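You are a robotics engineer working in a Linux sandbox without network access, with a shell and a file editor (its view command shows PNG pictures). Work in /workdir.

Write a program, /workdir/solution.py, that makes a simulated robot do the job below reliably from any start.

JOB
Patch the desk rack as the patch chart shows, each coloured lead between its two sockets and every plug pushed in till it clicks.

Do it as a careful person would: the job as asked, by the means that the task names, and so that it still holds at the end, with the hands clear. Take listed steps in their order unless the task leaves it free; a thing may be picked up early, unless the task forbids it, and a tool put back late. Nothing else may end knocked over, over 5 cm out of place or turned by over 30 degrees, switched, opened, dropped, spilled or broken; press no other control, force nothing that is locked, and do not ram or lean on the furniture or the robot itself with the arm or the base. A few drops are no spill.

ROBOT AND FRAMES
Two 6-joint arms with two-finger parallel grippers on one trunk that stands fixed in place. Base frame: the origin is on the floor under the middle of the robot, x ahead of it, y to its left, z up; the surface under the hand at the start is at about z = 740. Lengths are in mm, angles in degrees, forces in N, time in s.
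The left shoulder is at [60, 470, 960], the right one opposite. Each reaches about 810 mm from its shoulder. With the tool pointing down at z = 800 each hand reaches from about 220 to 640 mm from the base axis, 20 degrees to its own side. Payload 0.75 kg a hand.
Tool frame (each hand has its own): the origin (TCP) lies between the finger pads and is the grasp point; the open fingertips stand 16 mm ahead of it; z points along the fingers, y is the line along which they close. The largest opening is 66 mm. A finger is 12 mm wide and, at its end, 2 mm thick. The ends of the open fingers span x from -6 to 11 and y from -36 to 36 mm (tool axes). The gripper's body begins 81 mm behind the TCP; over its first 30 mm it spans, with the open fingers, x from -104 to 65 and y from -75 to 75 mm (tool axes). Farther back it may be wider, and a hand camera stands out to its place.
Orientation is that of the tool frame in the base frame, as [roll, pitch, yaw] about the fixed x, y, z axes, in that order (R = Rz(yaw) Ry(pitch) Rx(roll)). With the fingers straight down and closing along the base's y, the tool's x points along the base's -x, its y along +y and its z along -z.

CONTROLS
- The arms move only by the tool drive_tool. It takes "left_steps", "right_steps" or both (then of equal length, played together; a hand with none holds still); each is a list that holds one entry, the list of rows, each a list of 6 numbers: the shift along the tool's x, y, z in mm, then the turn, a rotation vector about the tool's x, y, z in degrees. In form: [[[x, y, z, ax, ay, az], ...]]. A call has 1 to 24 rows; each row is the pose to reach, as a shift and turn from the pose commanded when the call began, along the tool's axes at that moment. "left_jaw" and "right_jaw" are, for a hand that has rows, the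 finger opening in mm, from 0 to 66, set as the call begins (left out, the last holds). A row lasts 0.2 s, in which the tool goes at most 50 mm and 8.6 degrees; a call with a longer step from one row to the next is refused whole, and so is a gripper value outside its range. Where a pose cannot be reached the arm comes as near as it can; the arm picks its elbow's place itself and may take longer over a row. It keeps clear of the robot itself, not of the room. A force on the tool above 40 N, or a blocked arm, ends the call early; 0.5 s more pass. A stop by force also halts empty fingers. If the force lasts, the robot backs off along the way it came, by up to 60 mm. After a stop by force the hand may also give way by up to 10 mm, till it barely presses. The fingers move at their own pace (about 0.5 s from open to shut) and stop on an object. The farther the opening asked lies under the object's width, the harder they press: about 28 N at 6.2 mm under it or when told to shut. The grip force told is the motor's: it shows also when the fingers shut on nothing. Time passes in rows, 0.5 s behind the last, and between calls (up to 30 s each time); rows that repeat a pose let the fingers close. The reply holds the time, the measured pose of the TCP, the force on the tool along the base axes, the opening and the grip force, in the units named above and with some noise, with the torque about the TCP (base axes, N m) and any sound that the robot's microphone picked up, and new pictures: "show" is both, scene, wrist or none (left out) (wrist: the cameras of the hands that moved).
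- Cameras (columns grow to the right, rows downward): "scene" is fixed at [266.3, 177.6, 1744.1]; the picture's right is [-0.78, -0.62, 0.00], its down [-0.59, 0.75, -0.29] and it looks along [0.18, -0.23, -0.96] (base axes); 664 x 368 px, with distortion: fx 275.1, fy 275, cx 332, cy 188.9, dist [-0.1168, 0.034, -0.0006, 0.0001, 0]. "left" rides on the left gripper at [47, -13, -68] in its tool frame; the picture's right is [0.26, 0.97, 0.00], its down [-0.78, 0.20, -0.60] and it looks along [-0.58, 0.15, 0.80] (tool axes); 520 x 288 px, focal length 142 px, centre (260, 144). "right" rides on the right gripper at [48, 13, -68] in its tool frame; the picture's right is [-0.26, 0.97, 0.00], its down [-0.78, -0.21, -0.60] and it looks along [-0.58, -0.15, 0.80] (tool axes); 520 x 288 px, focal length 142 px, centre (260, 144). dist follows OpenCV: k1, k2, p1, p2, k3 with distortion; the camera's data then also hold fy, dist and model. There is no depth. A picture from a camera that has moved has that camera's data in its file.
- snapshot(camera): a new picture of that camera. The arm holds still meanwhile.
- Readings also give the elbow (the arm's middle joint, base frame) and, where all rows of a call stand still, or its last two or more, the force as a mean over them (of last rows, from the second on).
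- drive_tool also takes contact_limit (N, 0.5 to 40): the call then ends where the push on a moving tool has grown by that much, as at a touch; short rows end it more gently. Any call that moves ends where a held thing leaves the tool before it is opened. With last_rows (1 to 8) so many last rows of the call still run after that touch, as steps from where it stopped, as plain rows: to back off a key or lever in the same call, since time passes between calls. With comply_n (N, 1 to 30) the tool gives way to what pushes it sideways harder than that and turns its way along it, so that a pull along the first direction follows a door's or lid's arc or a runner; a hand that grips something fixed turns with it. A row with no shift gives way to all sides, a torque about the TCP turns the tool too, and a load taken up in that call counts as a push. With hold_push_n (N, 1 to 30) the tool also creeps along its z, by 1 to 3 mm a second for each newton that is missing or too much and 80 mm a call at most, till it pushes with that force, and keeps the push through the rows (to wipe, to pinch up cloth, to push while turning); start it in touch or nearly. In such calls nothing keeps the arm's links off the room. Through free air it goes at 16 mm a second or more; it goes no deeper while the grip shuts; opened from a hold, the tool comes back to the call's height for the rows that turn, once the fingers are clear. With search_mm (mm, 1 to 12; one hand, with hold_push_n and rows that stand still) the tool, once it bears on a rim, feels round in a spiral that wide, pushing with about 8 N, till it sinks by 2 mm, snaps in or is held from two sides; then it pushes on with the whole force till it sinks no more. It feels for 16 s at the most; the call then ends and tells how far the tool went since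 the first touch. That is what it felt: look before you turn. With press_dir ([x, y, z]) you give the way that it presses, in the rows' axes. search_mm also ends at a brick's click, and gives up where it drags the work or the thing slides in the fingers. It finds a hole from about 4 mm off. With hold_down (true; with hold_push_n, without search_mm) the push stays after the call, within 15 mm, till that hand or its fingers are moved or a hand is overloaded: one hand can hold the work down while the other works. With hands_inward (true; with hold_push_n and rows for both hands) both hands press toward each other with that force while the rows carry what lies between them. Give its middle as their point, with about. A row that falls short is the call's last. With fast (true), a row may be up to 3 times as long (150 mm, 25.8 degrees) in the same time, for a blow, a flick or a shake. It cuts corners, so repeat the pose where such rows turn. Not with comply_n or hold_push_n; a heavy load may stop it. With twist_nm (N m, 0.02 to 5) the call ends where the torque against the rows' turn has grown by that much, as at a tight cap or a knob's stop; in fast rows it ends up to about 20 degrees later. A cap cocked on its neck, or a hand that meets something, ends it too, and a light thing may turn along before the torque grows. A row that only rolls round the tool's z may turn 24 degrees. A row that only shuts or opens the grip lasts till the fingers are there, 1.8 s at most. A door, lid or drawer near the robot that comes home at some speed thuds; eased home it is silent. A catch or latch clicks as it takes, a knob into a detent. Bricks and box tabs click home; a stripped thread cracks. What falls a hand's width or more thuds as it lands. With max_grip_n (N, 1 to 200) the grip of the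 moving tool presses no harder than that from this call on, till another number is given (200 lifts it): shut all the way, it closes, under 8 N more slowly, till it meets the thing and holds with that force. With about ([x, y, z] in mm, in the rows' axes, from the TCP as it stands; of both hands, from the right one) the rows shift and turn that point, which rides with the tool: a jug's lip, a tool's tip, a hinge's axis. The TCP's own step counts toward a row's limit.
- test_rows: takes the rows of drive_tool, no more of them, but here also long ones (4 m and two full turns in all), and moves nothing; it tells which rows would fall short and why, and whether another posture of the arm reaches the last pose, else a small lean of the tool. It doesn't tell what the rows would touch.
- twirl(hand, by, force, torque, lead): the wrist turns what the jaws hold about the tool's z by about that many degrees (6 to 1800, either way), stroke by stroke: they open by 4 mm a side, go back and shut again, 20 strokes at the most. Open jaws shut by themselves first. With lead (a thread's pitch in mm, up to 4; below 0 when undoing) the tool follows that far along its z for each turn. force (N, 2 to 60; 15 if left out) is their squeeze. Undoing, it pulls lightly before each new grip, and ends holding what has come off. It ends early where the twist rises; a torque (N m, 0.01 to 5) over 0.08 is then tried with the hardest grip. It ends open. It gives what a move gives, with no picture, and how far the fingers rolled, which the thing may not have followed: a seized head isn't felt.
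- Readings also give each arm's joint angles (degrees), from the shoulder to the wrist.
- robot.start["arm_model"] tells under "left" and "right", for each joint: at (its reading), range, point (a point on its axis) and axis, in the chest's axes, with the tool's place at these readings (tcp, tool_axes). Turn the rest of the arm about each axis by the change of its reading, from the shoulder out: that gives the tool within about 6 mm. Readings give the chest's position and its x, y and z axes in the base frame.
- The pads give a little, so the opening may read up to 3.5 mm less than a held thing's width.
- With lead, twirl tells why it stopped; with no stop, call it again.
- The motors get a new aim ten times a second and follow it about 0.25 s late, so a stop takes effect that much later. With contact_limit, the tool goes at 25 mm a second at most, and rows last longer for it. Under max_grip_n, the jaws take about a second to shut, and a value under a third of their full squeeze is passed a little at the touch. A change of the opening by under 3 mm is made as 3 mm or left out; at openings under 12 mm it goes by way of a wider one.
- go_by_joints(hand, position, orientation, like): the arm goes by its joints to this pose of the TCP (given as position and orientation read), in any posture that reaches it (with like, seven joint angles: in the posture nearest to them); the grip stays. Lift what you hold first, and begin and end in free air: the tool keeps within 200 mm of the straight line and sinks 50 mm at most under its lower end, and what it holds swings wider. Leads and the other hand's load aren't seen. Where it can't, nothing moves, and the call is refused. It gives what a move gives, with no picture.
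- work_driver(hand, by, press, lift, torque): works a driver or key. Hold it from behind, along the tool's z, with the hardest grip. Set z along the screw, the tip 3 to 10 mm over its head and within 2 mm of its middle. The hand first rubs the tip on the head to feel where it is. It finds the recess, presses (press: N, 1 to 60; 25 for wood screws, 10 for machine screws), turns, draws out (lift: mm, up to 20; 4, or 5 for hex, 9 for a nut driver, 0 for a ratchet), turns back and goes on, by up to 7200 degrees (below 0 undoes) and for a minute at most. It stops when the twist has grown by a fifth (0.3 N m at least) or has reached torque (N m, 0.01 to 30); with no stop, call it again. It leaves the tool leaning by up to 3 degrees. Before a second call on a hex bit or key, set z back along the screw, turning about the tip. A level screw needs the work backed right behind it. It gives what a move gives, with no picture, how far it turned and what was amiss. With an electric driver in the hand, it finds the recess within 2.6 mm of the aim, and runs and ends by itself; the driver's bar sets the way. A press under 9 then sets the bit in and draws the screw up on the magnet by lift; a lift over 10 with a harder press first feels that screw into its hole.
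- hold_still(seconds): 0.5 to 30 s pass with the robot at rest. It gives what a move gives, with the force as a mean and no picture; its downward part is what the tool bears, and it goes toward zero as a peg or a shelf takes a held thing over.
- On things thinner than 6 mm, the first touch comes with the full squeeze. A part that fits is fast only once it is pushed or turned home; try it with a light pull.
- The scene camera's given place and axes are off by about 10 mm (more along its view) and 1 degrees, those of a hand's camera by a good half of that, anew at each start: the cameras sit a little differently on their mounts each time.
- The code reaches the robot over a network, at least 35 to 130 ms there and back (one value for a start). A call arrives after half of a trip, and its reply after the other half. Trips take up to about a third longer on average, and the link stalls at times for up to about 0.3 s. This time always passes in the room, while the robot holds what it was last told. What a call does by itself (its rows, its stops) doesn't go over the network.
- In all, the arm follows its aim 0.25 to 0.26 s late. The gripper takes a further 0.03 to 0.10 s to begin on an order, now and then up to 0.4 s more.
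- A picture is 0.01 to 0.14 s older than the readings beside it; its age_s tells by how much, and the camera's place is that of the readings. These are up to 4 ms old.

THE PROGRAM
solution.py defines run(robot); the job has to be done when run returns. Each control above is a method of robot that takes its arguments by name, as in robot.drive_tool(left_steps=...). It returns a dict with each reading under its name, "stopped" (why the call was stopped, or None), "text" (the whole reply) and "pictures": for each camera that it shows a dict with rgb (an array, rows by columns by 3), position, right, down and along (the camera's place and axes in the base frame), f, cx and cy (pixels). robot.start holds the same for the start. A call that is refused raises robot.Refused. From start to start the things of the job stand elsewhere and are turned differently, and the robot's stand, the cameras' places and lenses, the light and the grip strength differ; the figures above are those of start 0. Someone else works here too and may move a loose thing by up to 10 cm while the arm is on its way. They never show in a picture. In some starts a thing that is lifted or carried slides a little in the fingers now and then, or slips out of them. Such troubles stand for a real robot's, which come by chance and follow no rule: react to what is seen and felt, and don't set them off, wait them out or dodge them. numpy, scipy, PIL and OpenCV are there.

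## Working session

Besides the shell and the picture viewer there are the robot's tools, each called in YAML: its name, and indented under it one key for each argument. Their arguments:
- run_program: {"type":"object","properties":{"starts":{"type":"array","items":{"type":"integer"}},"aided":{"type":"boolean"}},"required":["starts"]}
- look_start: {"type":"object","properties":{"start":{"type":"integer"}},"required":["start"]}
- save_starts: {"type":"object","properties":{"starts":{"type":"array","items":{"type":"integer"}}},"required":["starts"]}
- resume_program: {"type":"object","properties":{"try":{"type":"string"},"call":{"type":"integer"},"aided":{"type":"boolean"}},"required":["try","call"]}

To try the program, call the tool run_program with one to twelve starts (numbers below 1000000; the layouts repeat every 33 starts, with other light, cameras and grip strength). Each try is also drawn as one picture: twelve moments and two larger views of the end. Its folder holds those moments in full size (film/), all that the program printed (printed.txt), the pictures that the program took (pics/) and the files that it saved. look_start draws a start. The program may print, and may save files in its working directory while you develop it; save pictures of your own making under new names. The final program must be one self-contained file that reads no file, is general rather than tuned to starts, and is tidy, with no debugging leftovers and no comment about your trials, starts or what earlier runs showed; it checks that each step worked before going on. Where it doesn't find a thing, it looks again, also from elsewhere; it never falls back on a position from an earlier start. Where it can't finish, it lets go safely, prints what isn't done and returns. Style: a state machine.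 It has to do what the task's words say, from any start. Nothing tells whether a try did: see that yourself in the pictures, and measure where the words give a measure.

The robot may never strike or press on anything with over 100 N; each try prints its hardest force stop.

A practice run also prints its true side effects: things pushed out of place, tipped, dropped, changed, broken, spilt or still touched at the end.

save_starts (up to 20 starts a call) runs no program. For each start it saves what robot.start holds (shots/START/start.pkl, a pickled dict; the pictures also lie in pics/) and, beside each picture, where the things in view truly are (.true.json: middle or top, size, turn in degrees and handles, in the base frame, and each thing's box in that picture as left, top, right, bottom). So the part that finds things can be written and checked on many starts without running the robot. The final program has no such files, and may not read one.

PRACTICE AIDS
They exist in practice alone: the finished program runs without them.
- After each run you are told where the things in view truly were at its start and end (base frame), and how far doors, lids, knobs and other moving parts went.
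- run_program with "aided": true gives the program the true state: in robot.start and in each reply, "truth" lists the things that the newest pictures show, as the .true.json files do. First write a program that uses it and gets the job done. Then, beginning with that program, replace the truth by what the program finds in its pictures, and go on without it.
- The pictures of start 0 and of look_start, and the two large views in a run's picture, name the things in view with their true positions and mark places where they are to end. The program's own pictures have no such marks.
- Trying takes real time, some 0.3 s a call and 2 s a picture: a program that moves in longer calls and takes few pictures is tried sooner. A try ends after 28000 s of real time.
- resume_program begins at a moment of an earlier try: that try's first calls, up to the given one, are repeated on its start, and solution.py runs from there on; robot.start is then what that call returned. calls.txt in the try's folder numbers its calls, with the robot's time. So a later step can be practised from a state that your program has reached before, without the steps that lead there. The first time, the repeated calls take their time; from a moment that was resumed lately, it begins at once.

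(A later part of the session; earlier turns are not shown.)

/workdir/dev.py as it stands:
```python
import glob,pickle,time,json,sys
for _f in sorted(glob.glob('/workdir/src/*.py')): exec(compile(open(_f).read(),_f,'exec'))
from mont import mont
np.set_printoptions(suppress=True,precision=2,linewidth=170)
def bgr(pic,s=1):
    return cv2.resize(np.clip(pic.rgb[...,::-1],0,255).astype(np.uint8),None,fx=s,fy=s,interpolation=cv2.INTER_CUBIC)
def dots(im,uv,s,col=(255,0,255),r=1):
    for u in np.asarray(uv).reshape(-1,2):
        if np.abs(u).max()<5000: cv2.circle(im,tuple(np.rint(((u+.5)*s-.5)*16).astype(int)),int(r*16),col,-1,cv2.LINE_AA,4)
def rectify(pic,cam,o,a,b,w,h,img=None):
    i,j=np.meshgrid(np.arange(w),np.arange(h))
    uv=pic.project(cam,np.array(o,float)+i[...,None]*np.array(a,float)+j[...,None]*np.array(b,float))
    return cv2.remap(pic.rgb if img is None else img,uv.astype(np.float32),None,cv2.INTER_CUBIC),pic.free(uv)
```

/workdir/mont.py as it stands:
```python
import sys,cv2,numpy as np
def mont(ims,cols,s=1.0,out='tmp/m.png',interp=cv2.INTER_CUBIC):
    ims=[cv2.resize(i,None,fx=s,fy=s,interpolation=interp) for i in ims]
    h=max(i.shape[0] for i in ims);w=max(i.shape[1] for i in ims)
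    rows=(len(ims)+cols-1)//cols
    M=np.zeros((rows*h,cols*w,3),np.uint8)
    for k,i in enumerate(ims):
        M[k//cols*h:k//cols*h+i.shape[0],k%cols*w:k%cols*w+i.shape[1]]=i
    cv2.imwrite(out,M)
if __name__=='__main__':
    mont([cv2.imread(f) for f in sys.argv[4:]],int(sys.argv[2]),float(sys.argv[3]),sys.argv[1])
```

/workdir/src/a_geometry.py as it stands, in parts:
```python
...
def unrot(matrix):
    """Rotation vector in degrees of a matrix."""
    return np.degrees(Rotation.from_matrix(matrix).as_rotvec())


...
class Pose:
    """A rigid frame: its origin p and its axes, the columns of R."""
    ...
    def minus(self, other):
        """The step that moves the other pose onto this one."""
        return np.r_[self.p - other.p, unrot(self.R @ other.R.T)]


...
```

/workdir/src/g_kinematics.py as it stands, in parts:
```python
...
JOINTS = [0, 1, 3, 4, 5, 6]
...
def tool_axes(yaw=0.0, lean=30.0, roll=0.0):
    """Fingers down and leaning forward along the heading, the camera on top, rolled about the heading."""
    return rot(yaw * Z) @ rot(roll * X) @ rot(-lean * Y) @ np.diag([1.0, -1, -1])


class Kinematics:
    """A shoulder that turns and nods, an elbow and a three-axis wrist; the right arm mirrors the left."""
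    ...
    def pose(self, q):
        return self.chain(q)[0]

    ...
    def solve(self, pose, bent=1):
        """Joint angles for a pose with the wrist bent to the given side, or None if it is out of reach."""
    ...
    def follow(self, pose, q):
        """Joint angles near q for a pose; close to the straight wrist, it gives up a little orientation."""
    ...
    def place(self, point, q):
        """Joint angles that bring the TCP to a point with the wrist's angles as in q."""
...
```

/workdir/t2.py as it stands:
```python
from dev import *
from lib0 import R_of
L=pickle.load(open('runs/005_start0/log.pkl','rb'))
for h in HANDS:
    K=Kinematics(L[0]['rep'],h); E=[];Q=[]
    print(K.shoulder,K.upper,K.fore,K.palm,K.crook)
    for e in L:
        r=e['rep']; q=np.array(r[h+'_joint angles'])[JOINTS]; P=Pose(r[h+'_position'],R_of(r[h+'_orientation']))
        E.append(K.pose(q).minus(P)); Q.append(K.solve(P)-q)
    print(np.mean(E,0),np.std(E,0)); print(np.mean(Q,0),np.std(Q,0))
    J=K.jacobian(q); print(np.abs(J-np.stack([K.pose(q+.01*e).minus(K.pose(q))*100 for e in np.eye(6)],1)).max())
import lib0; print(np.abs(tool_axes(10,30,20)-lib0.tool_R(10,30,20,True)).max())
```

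```bash
cd /workdir; sed -i 's/^FLANGE = .*/FLANGE = np.array([[0.0, 0, 1], [0, 1, 0], [-1, 0, 0]])/' src/g_kinematics.py; python3 t2.py | sed -n '2,3p;6,7p'
cat > xarm.py <<'E'
import pickle
LOG=[]
def read_pose(rep,h): return Pose(rep[h+'_position'],Rotation.from_euler('xyz',rep[h+'_orientation'],degrees=True).as_matrix())
class XArm:
    def __init__(s,robot,h):
        s.r=robot;s.h=h;s.k=Kinematics(robot.start,h); s.rep=robot.start; s.read(); s.aim=s.q.copy()
    def read(s):
        s.pose=read_pose(s.rep,s.h); s.q=s.k.follow(s.pose,np.array(s.rep[s.h+'_joint angles'])[JOINTS])
    def play(s,qs,tag='',jaw=None,**kw):
        qs=list(qs)
        while qs:
            part,qs=qs[:24],qs[24:]; o=s.k.pose(s.aim).inv(); rows=[]
            for q in part:
                d=o@s.k.pose(q); rows.append([float(v) for v in (*d.p,*unrot(d.R))])
            k=dict(kw)
            if jaw is not None: k[s.h+'_jaw']=jaw
            if qs: k.pop('show',None)
            s.rep=s.r.drive_tool(**{s.h+'_steps':[rows]},**k); s.read(); s.aim=np.array(part[-1])
            LOG.append(dict(tag=tag,h=s.h,aim=s.aim.copy(),q=s.q.copy(),rep=s.rep))
            if s.rep['stopped'] or 'out of reach' in s.rep['text']:
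                print(tag,'STOP',s.rep['stopped'],[l for l in s.rep['text'].split('\n') if 'reach' in l]); s.aim=s.q.copy(); break
        return s.rep
    def route(s,q1,pace=40):
        q0=s.aim; a,b=s.k.pose(q0).p,s.k.pose(q1).p
        n=int(max(1,np.linalg.norm(b-a)/pace,np.abs(q1-q0).max()/7))+1
        while True:
            qs=[s.k.place(a+(b-a)*t,q0+(q1-q0)*t) for t in np.arange(1,n+1)/n]
            P=[s.k.pose(q) for q in [q0]+qs]
            if max(np.linalg.norm(y.minus(x)[3:]) for x,y in zip(P,P[1:]))<8: return qs
            n=int(n*1.2)+1
    def go(s,p,R,tag='',bent=1,hold=0,**kw):
        q=s.k.solve(Pose(p,R),bent); assert q is not None,(tag,p)
        return s.play(s.route(q)+[q]*hold,tag,**kw)
def save(): pickle.dump(LOG,open('log.pkl','wb'))
E
cat > exp3.py <<'E'
def run(robot):
    LOG.append(dict(tag='start',h=None,rep=robot.start))
    A={h:XArm(robot,h) for h in HANDS}
    B=np.array([.25,.95,.5,.4,.4,.4])
    try:
        for h in HANDS: a=A[h];s=a.k.side; a.go([330,s*400,950],tool_axes(0,20),'park')
        for h in HANDS:
            a=A[h];s=a.k.side
            a.go([400,s*470,860],tool_axes(s*30,10),'fingerpose')
            for w in (66,50,36,26,14,4): a.play([a.aim]*3,'finger',jaw=w,show='wrist')
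            for p,yaw,lean,roll in (((420,250,900),0,55,0),((430,50,900),0,55,-10),((440,150,850),0,45,0),((420,330,820),20,40,0),((380,100,860),-20,45,0),
                                    ((470,0,830),0,40,-25),((470,150,800),0,32,0),((480,280,790),0,32,0),((490,60,790),0,32,-20),((490,-40,790),0,32,-35)):
                a.go(np.array(p)*[1,s,1],tool_axes(s*yaw,lean,s*roll),'cal',show='wrist',jaw=14,hold=2)
            a.go([420,s*250,850],tool_axes(0,30),'x')
            a.go([420,s*280,830],tool_axes(-s*50,30),'neg',bent=-1,show='wrist')
            a.go([420,s*280,800],tool_axes(-s*30,30,s*8),'neg2',bent=1,show='wrist')
            if h=='left':
              for n,amp in enumerate((np.linspace(1.8,.4,8),np.linspace(2.5,.5,12),np.repeat(np.linspace(1.6,.6,6),2))):
                for d in ([0,0,30],[0,0,-20],[-30,0,0],[10,20,0]):
                    p=np.array([480,180,800.]); a.go(p+d,tool_axes(),'pre'); q=a.k.solve(Pose(p,tool_axes()))
                    sg=(-1.)**(np.arange(len(amp))//(2 if n==2 else 1))
                    a.play(a.route(q)+[q+B*m*k for m,k in zip(amp,sg)]+[q],f'dither{n}')
              a.play([q]*5,'dither-hold')
              for d in ([0,0,30],[0,0,-20],[-30,0,0],[10,20,0]):
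                    a.go(p+d,tool_axes(),'pre'); a.go(p,tool_axes(),'plain')
                    for k in range(3): a.play([a.aim]*5,'creep')
              a.go([520,130,790],tool_axes(),'prepush',jaw=0)
              for k in range(14):
                a.go([530+6*k,130,790],tool_axes(),'push',hold=2,show='wrist' if k%3==1 else 'none')
                if a.rep['stopped'] or np.linalg.norm(a.rep['left_ft_force'])>26: break
              a.go([490,130,800],tool_axes(),'back')
            a.go([330,s*400,950],tool_axes(0,20),'park')
    finally: save()
E
cat src/a_*.py src/g_*.py xarm.py exp3.py > solution.py
```

```text
[ 0.12 -0.33 -0.21  0.01 -0.04 -0.03] [0.2  0.26 0.28 0.05 0.06 0.04]
[-0.07 -0.05  0.01  0.08  0.06 -0.1 ] [0.06 0.04 0.06 0.09 0.06 0.11]
[-0.06 -0.19 -0.   -0.01  0.    0.06] [0.21 0.23 0.23 0.05 0.06 0.06]
[ 0.02  0.01 -0.03  0.04  0.01  0.04] [0.04 0.04 0.04 0.1  0.06 0.12]
```

run_program:
  starts: [10]
  aided: true

```text
start 10: the program crashed; ended at 72 s after 34 calls; force stops 0; side effects: none; picture: runs/006_start10/film.png
truly, at the start (base frame, mm): red patch lead middle [326.0, 111.0, 746.0]; red patch plug middle [454.0, 114.0, 747.0], turned -100.0 degrees; red patch plug middle [441.0, 52.0, 748.0], turned -106.0 degrees; yellow patch lead middle [284.0, 296.0, 743.0]; yellow patch plug middle [410.0, 295.0, 747.0], turned -102.0 degrees; yellow patch plug middle [399.0, 244.0, 747.0], turned -102.0 degrees; blue patch lead middle [284.0, -142.0, 743.0]; blue patch plug middle [408.0, -119.0, 747.0], turned -92.0 degrees; blue patch plug middle [407.0, -171.0, 747.0], turned -92.0 degrees; white patch lead middle [358.0, 12.0, 744.0]; white patch plug middle [481.0, -14.0, 747.0], turned -114.0 degrees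; white patch plug middle [461.0, -61.0, 747.0], turned -113.0 degrees; green patch lead middle [334.0, -225.0, 744.0]; green patch plug middle [464.0, -231.0, 747.0], turned -118.0 degrees; green patch plug middle [439.0, -277.0, 747.0], turned -117.0 degrees
truly, at the end (base frame, mm): red patch lead middle [326.0, 111.0, 746.0]; red patch plug middle [454.0, 114.0, 747.0], turned -100.0 degrees; red patch plug middle [441.0, 52.0, 748.0], turned -106.0 degrees; yellow patch lead middle [284.0, 296.0, 743.0]; yellow patch plug middle [410.0, 295.0, 747.0], turned -102.0 degrees; yellow patch plug middle [399.0, 244.0, 747.0], turned -102.0 degrees; blue patch lead middle [284.0, -142.0, 743.0]; blue patch plug middle [408.0, -119.0, 747.0], turned -92.0 degrees; blue patch plug middle [407.0, -171.0, 747.0], turned -92.0 degrees; white patch lead middle [358.0, 12.0, 744.0]; white patch plug middle [481.0, -14.0, 747.0], turned -114.0 degrees; white patch plug middle [461.0, -61.0, 747.0], turned -113.0 degrees; green patch lead middle [334.0, -225.0, 744.0]; green patch plug middle [464.0, -231.0, 747.0], turned -118.0 degrees; green patch plug middle [439.0, -277.0, 747.0], turned -117.0 degrees
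Traceback (most recent call last):
  File "solution.py", line 240, in run
    a.play(a.route(q)+[q+B*m*k for m,k in zip(amp,sg)]+[q],f'dither{n}')
    ~~~~~~^^^^^^^^^^^^^^^^^^^^^^^^^^^^^^^^^^^^^^^^^^^^^^^^^^^^^^^^^^^^^^
  File "solution.py", line 202, in play
    s.rep=s.r.drive_tool(**{s.h+'_steps':[rows]},**k); s.read(); s.aim=np.array(part[-1])
          ~~~~~~~~~~~~~~^^^^^^^^^^^^^^^^^^^^^^^^^^^^^
Refused: row 4 steps farther than a row can; nothing moved
```

```bash
cd /workdir; sed -i 's/B=np.array(\[.25,.95,.5,.4,.4,.4\])/B=np.array([.25,.95,-.5,.4,-.4,-.4])/' exp3.py; cat src/a_*.py src/g_*.py xarm.py exp3.py > solution.py
```

```text
(no output)
```

run_program:
  starts: [10]
  aided: true

```text
start 10: the program ran to its end; ended at 189 s after 97 calls; force stops 0; side effects: none; picture: runs/007_start10/film.png
truly, at the start (base frame, mm): red patch lead middle [326.0, 111.0, 746.0]; red patch plug middle [454.0, 114.0, 747.0], turned -100.0 degrees; red patch plug middle [441.0, 52.0, 748.0], turned -106.0 degrees; yellow patch lead middle [284.0, 296.0, 743.0]; yellow patch plug middle [410.0, 295.0, 747.0], turned -102.0 degrees; yellow patch plug middle [399.0, 244.0, 747.0], turned -102.0 degrees; blue patch lead middle [284.0, -142.0, 743.0]; blue patch plug middle [408.0, -119.0, 747.0], turned -92.0 degrees; blue patch plug middle [407.0, -171.0, 747.0], turned -92.0 degrees; white patch lead middle [358.0, 12.0, 744.0]; white patch plug middle [481.0, -14.0, 747.0], turned -114.0 degrees; white patch plug middle [461.0, -61.0, 747.0], turned -113.0 degrees; green patch lead middle [334.0, -225.0, 744.0]; green patch plug middle [464.0, -231.0, 747.0], turned -118.0 degrees; green patch plug middle [439.0, -277.0, 747.0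], turned -117.0 degrees
truly, at the end (base frame, mm): red patch lead middle [326.0, 111.0, 746.0]; red patch plug middle [454.0, 114.0, 747.0], turned -100.0 degrees; red patch plug middle [441.0, 52.0, 748.0], turned -106.0 degrees; yellow patch lead middle [284.0, 296.0, 743.0]; yellow patch plug middle [410.0, 295.0, 747.0], turned -102.0 degrees; yellow patch plug middle [399.0, 244.0, 747.0], turned -102.0 degrees; blue patch lead middle [284.0, -142.0, 743.0]; blue patch plug middle [408.0, -119.0, 747.0], turned -92.0 degrees; blue patch plug middle [407.0, -171.0, 747.0], turned -92.0 degrees; white patch lead middle [358.0, 12.0, 744.0]; white patch plug middle [481.0, -14.0, 747.0], turned -114.0 degrees; white patch plug middle [461.0, -61.0, 747.0], turned -113.0 degrees; green patch lead middle [334.0, -225.0, 744.0]; green patch plug middle [464.0, -231.0, 747.0], turned -118.0 degrees; green patch plug middle [439.0, -277.0, 747.0], turned -117.0 degrees
```

```bash
cd /workdir; cat > k6.py <<'E'
from dev import *
np.set_printoptions(formatter={'float':lambda v:f'{v:6.2f}'})
L=pickle.load(open(sorted(glob.glob('runs/*start10'))[-1]+'/log.pkl','rb'))
K={h:Kinematics(L[0]['rep'],h) for h in HANDS}
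for e in L[1:]:
    if e['tag'] in('finger','pre','cal','park','x','fingerpose'): continue
    h=e['h'];r=e['rep']
    print(f"{e['tag']:8} {r['time']:6.1f}",'dq',e['q']-e['aim'],'dx',K[h].pose(e['q']).minus(K[h].pose(e['aim']))[:3],'F',np.array(r[h+'_ft_force']),*(np.round(e['q']),) if 'neg' in e['tag'] else (r[h+'_position'],r[h+'_moment']) if 'push' in e['tag'] else ())
E
python3 k6.py
```

```text
neg        51.8 dq [  0.42  -0.68   0.35   0.32   0.05   0.23] dx [ -2.00  -2.50   3.30] F [ -6.30   1.20   1.20] [ 21.00  13.00 128.00 -129.00 -18.00 -74.00]
neg2       54.1 dq [ -0.18  -0.61   0.35   0.16  -0.79  -0.20] dx [ -1.10  -1.00   2.70] F [ -4.40   4.30   3.50] [ 31.00  17.00 131.00 -78.00   7.00 -105.00]
dither0    58.7 dq [  0.05   0.14  -0.24   1.05  -0.14  -0.81] dx [ -0.80  -2.10  -0.80] F [  0.40  -0.40  -0.30]
dither0    62.5 dq [  0.04   0.83   0.06   0.59  -0.18  -0.44] dx [ -3.00   0.70  -8.00] F [  0.60  -0.60  -2.30]
dither0    66.4 dq [  0.00   0.35  -0.10   1.15   0.22  -1.09] dx [ -2.10   0.40  -3.60] F [ -0.10  -0.20  -1.20]
dither0    70.2 dq [  0.05   0.43  -0.38   0.83   0.20  -0.65] dx [ -0.70  -0.90  -2.70] F [  2.70  -2.80   0.10]
dither1    75.0 dq [ -0.07   0.61  -0.17   0.36   0.00  -0.14] dx [ -0.60   0.80  -4.80] F [  3.10  -2.80  -1.40]
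dither1    79.6 dq [ -0.00   0.88  -0.25   0.54  -0.10  -0.26] dx [ -1.30   0.00  -6.90] F [  2.50  -2.20  -1.50]
dither1    84.2 dq [  0.11   0.41  -0.04   1.07   0.03  -0.79] dx [ -2.80  -0.60  -4.30] F [ -0.70   1.70   0.20]
dither1    88.9 dq [ -0.09   0.67  -0.24   0.16   0.03  -0.08] dx [ -0.00   0.90  -4.80] F [  0.60  -0.30   0.20]
dither2    93.5 dq [ -0.01   0.42   0.04   0.70   0.06  -0.38] dx [ -2.10   1.00  -4.50] F [ -1.10   1.50  -0.50]
dither2    98.2 dq [  0.15   0.67  -0.21   0.33  -0.00  -0.09] dx [ -1.60  -0.90  -5.10] F [  2.20  -3.50  -1.40]
dither2   102.9 dq [ -0.01   0.37   0.11   0.62   0.15  -0.65] dx [ -2.30   1.50  -4.40] F [ -1.30   0.40  -0.90]
dither2   107.6 dq [  0.11   0.40  -0.19   1.00   0.21  -0.61] dx [ -2.10  -0.60  -3.50] F [ -1.10   0.40  -0.50]
dither-hold  109.2 dq [  0.07   0.39  -0.16   1.05   0.09  -0.68] dx [ -2.00  -0.70  -3.50] F [  0.20  -0.30  -1.30]
plain     111.4 dq [  0.08  -0.57  -0.35   0.80   0.34  -0.67] dx [  1.00  -2.40   6.00] F [ -0.20  -0.40   3.40]
creep     113.0 dq [  0.05  -0.48  -0.31   0.70   0.18  -0.66] dx [  1.10  -2.30   5.20] F [ -0.20  -0.20   2.00]
creep     114.6 dq [  0.04  -0.47  -0.27   0.63   0.13  -0.58] dx [  1.00  -2.20   4.90] F [ -0.60   0.60   2.00]
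creep     116.2 dq [  0.04  -0.47  -0.22   0.60   0.04  -0.63] dx [  0.90  -2.20   4.70] F [ -0.60   0.30   2.60]
plain     118.3 dq [  0.02   1.67  -0.24   0.48  -0.36  -0.46] dx [ -2.90   0.60 -13.70] F [  2.70  -2.30  -4.30]
creep     120.0 dq [  0.02   1.62  -0.26   0.52  -0.27  -0.42] dx [ -2.90   0.70 -13.30] F [  4.00  -2.40  -3.80]
creep     121.6 dq [  0.01   1.53  -0.24   0.60  -0.22  -0.52] dx [ -2.90   0.80 -12.70] F [  3.10  -2.60  -3.20]
creep     123.2 dq [  0.02   1.49  -0.18   0.40  -0.25  -0.33] dx [ -2.80   0.90 -12.40] F [  3.70  -2.10  -4.20]
plain     125.2 dq [  0.30  -0.94   0.56   0.44  -0.13  -0.33] dx [ -2.90  -2.10   5.10] F [ -5.70   5.90   2.10]
creep     126.9 dq [  0.25  -0.80   0.40   0.50  -0.18  -0.35] dx [ -2.20  -2.40   4.70] F [ -5.20   3.80   0.80]
creep     128.5 dq [  0.24  -0.77   0.31   0.54  -0.09  -0.32] dx [ -1.90  -2.40   4.80] F [ -4.40   3.30   0.90]
creep     130.1 dq [  0.24  -0.80   0.24   0.65  -0.02  -0.46] dx [ -1.70  -2.50   5.30] F [ -4.00   3.20   2.00]
plain     132.1 dq [ -0.17  -0.49   0.20   0.57  -0.25  -0.73] dx [  0.20   0.10   2.90] F [ -5.50   5.00   2.20]
creep     133.7 dq [ -0.14  -0.44   0.09   0.64  -0.19  -0.79] dx [  0.40  -0.30   3.00] F [ -4.90   5.00   1.70]
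creep     135.4 dq [ -0.14  -0.40   0.01   0.68  -0.16  -0.84] dx [  0.60  -0.50   3.00] F [ -2.90   5.20   1.40]
creep     137.0 dq [ -0.12  -0.40   0.05   0.46  -0.26  -0.53] dx [  0.70  -0.70   3.00] F [ -3.30   3.50   2.70]
prepush   138.2 dq [ -0.18  -0.73   0.62   0.30  -0.22  -0.00] dx [ -0.30   1.60   3.70] F [ -5.60   5.50   1.70] [519.7, 131.6, 793.7] [-0.12, -0.1, -0.1]
push      139.6 dq [  0.17  -0.52   0.22   0.45  -0.08  -0.05] dx [ -1.50  -2.20   3.60] F [ -7.50   5.70   2.00] [528.5, 127.8, 793.6] [-0.13, -0.12, -0.07]
push      141.0 dq [  0.19  -0.36   0.15   0.41  -0.19  -0.05] dx [ -1.50  -2.70   2.50] F [ -6.40   6.30   2.30] [534.5, 127.3, 792.5] [-0.16, -0.11, -0.11]
push      142.4 dq [  0.29  -0.45   0.37   0.67  -0.02  -0.12] dx [ -3.40  -2.60   1.90] F [-10.20   7.30   2.50] [538.6, 127.4, 791.9] [-0.11, -0.1, -0.08]
push      143.9 dq [  0.72  -0.77   0.74   1.01   0.97   0.36] dx [ -8.90  -2.80   1.90] F [-25.30  15.70  10.80] [539.1, 127.2, 791.9] [-0.07, -0.13, 0.03]
back      144.9 dq [ -0.13   1.94  -1.02   0.76   0.42  -0.58] dx [ -0.40   1.40 -13.90] F [  6.60  -6.10  -3.30]
neg       184.5 dq [  0.28  -0.54   0.60   1.77   0.06  -1.20] dx [ -2.90   2.10   1.90] F [ -5.30  -1.90   1.20] [ 21.00  13.00 128.00 -128.00 -18.00 -76.00]
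neg2      186.7 dq [ -0.14  -0.63   0.32   1.29  -0.89  -1.57] dx [ -1.50   1.60   2.70] F [ -4.90  -4.00   2.60] [ 31.00  17.00 131.00 -77.00   7.00 -106.00]
```

```bash
cd /workdir; ls; ls runs src; wc -l src/*.py *.py; cat src/a_geometry.py src/b_picture.py
```

```text
ba0.py
cam0.py
col0.py
dev.py
exp1.py
exp2.py
exp3.py
f0.py
k1.py
k2.py
k3.py
k4.py
k5.py
k6.py
lib0.py
mont.py
pics
runs
shots
solution.py
src
start0
t1.py
t2.py
tmp
v1.py
v2.py
v3.py
xarm.py
runs:
002_start1
004_start0
005_start0
006_start10
007_start10

src:
a_geometry.py
b_picture.py
c_rack.py
g_kinematics.py
   93 src/a_geometry.py
  128 src/b_picture.py
  161 src/c_rack.py
   91 src/g_kinematics.py
   43 ba0.py
   15 cam0.py
   20 col0.py
   13 dev.py
   19 exp1.py
   28 exp2.py
   33 exp3.py
   30 f0.py
    5 k1.py
   15 k2.py
   13 k3.py
   34 k4.py
   26 k5.py
    8 k6.py
   71 lib0.py
   11 mont.py
  251 solution.py
   18 t1.py
   12 t2.py
   10 v1.py
   10 v2.py
    9 v3.py
   34 xarm.py
 1201 total
import cv2
import numpy as np
from scipy.optimize import least_squares
from scipy.spatial.transform import Rotation

X, Y, Z = np.eye(3)
HANDS = ("left", "right")


# ---------------------------------------------------------------- geometry

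def rot(vector):
    """Matrix of a rotation vector in degrees."""
    return cv2.Rodrigues(np.radians(np.asarray(vector, float)))[0]


def unrot(matrix):
    """Rotation vector in degrees of a matrix."""
    return np.degrees(Rotation.from_matrix(matrix).as_rotvec())


def unit(v):
    return v / (np.linalg.norm(v, axis=-1, keepdims=True) + 1e-12)


def wrap(angle):
    return (angle + 180.0) % 360.0 - 180.0


def heading(yaw):
    return np.array([np.cos(np.radians(yaw)), np.sin(np.radians(yaw)), 0.0])


class Pose:
    """A rigid frame: its origin p and its axes, the columns of R."""

    def __init__(self, p, R=np.eye(3)):
        self.p = np.array(p, float)
        self.R = np.array(R, float)

    def __matmul__(self, other):
        return Pose(self.p + self.R @ other.p, self.R @ other.R)

    def __call__(self, points):
        return np.asarray(points, float) @ self.R.T + self.p

    def inv(self):
        return Pose(-self.R.T @ self.p, self.R.T)

    def moved(self, step):
        """Shifted by step[:3] and turned about its origin by step[3:]."""
        return Pose(self.p + step[:3], rot(step[3:]) @ self.R)

    def shifted(self, shift):
        return Pose(self.p + shift, self.R)

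    def minus(self, other):
        """The step that moves the other pose onto this one."""
        return np.r_[self.p - other.p, unrot(self.R @ other.R.T)]


def robust_fit(residual, start, scale, prior, rounds=6):
    """Gauss-Newton with Cauchy weights and a Gaussian prior of the given spread round zero.

    Returns the parameters, their covariance and the residuals."""
    x = np.array(start, float)
    pull = np.diag(1.0 / np.asarray(prior, float) ** 2)
    r = residual(x)
    jacobian = np.stack([(residual(x + 0.01 * e) - r) / 0.01 for e in np.eye(len(x))], 1)
    for k in range(rounds):
        weight = 1.0 / (1.0 + (r / (scale * max(1.0, 4.0 - k))) ** 2)
        normal = jacobian.T @ (jacobian * weight[:, None]) + pull
        x -= np.linalg.solve(normal, jacobian.T @ (weight * r) + pull @ x)
        r = residual(x)
    return x, np.linalg.inv(normal), r


def best_of_swarm(score, spread, rounds=9, size=400):
    """Cross-entropy search round zero; score takes a batch of parameter rows."""
    rng = np.random.default_rng(0)
    spread = np.asarray(spread, float)
    mean, root = np.zeros(len(spread)), np.diag(spread)
    for k in range(rounds):
        swarm = mean + rng.normal(size=(size * (4 if k == 0 else 1), len(spread))) @ root.T
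        swarm[0] = mean
        values = score(swarm)
        elite = swarm[np.argsort(-values)[:size // 10]]
        offsets = elite - mean
        mean = elite.mean(0)
        root = np.linalg.cholesky(0.5 * offsets.T @ offsets / len(elite)
                                  + 0.7 * np.cov(elite.T) + np.diag(0.004 * spread) ** 2)
    return mean, float(score(mean[None])[0])


# ---------------------------------------------------------------- pictures

WOOD = np.array([180.0, 148.0, 115.0])
PAINTS = {
    "wood": [(180, 148, 115), (115, 90, 66), (75, 52, 34)],
    "dark": [(28, 27, 27), (62, 62, 64)],
    "white": [(235, 235, 235), (150, 147, 142)],
    "cream": [(228, 216, 172), (150, 135, 100)],
    "red": [(205, 55, 48), (110, 26, 22)],
    "yellow": [(240, 205, 45), (170, 135, 20)],
    "blue": [(50, 90, 210), (68, 90, 138), (36, 46, 76)],
    "green": [(50, 150, 60), (78, 148, 98), (42, 80, 48)],
}
PAINT = {name: k for k, name in enumerate(PAINTS)}


def colour_features(rgb):
    rgb = np.asarray(rgb, np.float32)
    total = rgb.sum(-1) + 45.0
    r, g, b = (rgb[..., k] for k in range(3))
    return np.stack([(r - g) / total * 38.0, (b - g) / total * 30.0, np.log(total) * 3.0], -1)


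class Picture:
    """A camera picture; pose is the camera's frame (right, down, along) as the robot gives it."""

    def __init__(self, data):
        self.rgb = np.asarray(data["rgb"], np.float32)
        axes = np.stack([data["right"], data["down"], data["along"]], 1)
        self.pose = Pose(data["position"], Rotation.from_matrix(axes).as_matrix())
        self.focal = np.array([data["f"], data.get("fy", data["f"])])
        self.centre = np.array([data["cx"], data["cy"]]) - 0.5
        self.dist = data.get("dist")
        self.size = np.array(self.rgb.shape[1::-1])
        self.blocked = np.zeros(self.rgb.shape[:2], np.uint8)
        self.rgb = self._balanced()
        self._paints = None

    def _balanced(self):
        """The picture with the desk's wood brought to its standard colour."""
        pixels = self.rgb[::3, ::3].reshape(-1, 3) + 1.0
        ratio = np.log(pixels[:, ::2] / pixels[:, 1:2])
        lit = pixels[:, 1] > 70
        middle = np.log(WOOD[::2] / WOOD[1])
        for reach in (0.13, 0.08, 0.06):
            wood = lit & (np.abs(ratio - middle).max(1) < reach)
            if wood.mean() < 0.02:
                return self.rgb
            middle = np.median(ratio[wood], 0)
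        green = np.percentile(pixels[wood, 1], 60)
        return self.rgb * (WOOD / (green * np.exp([middle[0], 0.0, middle[1]]))).astype(np.float32)

    @property
    def paints(self):
        """For each paint, a map of how surely a pixel has it."""
        if self._paints is None:
            features = colour_features(cv2.GaussianBlur(self.rgb, (0, 0), 0.6))
            cost = np.stack([np.min([((features - colour_features(c)) ** 2).sum(-1) for c in shades], 0)
                             for shades in PAINTS.values()])
            odds = np.exp(cost.min(0) - cost)
            self._paints = (odds / odds.sum(0)).astype(np.float32)
        return self._paints

    def pixel(self, local):
        """Pixels of points given in the camera's frame."""
        depth = local[..., 2:]
        xy = local[..., :2] / np.maximum(depth, 1.0)
        if self.dist is not None:
            k1, k2, p1, p2, k3 = self.dist
            x, y = np.clip(xy[..., 0], -3, 3), np.clip(xy[..., 1], -3, 3)
            r = x * x + y * y
            grow = 1 + r * (k1 + r * (k2 + r * k3))
            xy = np.stack([x * grow + 2 * p1 * x * y + p2 * (r + 2 * x * x),
                           y * grow + p1 * (r + 2 * y * y) + 2 * p2 * x * y], -1)
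        return np.where(depth > 1.0, xy * self.focal + self.centre, -1e4)

    def project(self, camera, points):
        return self.pixel((points - camera.p) @ camera.R)

    def free(self, uv, margin=2.0):
        """Whether pixels lie in the picture and aren't hidden by the hand."""
        inside = ((uv >= margin) & (uv <= self.size - 1 - margin)).all(-1)
        col, row = np.moveaxis(np.clip(np.rint(uv), 0, self.size - 1).astype(int), -1, 0)
        return inside & (self.blocked[row, col] == 0)

    def paint_at(self, paint, uv):
        col, row = np.moveaxis(np.clip(np.rint(uv), 0, self.size - 1).astype(int), -1, 0)
        return self.paints[paint, row, col]


def sample(image, uv):
    """Bilinear samples of an image at an array of pixels."""
    flat = np.asarray(uv, np.float32).reshape(-1, 2)
    count = len(flat)
    flat = np.concatenate([flat, np.zeros((-count % 1024, 2), np.float32)]).reshape(-1, 1024, 2)
    values = cv2.remap(image, flat, None, cv2.INTER_LINEAR, borderMode=cv2.BORDER_REPLICATE)
    return values.reshape(-1, *image.shape[2:])[:count].reshape(*uv.shape[:-1], *image.shape[2:])


def find_edges(picture, uv, normal, reach, ridge, group, breadth=1.0):
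    """Search along each normal for a step in colour or, where ridge is set, a dark line.

    Steps of one group share their two colours. Returns the offsets in pixels and their strengths."""
    pace = 0.5
    offsets = np.arange(-reach - 2.0, reach + 2.01, pace)
    along = normal[:, ::-1] * [1, -1]
    grid = uv[:, None] + offsets[:, None] * normal[:, None]
    breadth = np.broadcast_to(breadth, len(uv))[:, None, None]
    profile = sum(sample(picture.rgb, grid + k * breadth * along[:, None]) for k in (-1, 0, 1)) / 3
    slope = 0.5 * (profile[:, 5:-3] - profile[:, 3:-5] + profile[:, 6:-2] - profile[:, 2:-6])
    change = profile[:, -4:].mean(1) - profile[:, :4].mean(1)
    for g in np.unique(group):
        change[group == g] = np.median(change[group == g], 0)
    grey = profile.mean(-1)
    hollow = 0.5 * (grey[:, 1:-7] + grey[:, 7:-1]) - 0.25 * (grey[:, 3:-5] + 2 * grey[:, 4:-4] + grey[:, 5:-3])
    response = np.where(ridge[:, None], 1.5 * hollow, np.einsum("nkc,nc->nk", slope, unit(change)))
    peak = np.clip(response.argmax(1), 1, response.shape[1] - 2)
    before, best, after = (response[np.arange(len(uv)), peak + k] for k in (-1, 0, 1))
    is_peak = (best >= before) & (best >= after) & (best > 0)
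    fraction = np.clip(0.5 * (after - before) / np.maximum(2 * best - before - after, 1e-6), -0.5, 0.5)
    return offsets[peak + 4] + fraction * pace, np.where(is_peak, best, 0.0)


def edge_spread(strength):
    """Standard error in pixels of an edge of this strength."""
    return np.hypot(0.25, 4.0 / np.maximum(strength, 1.0))
```

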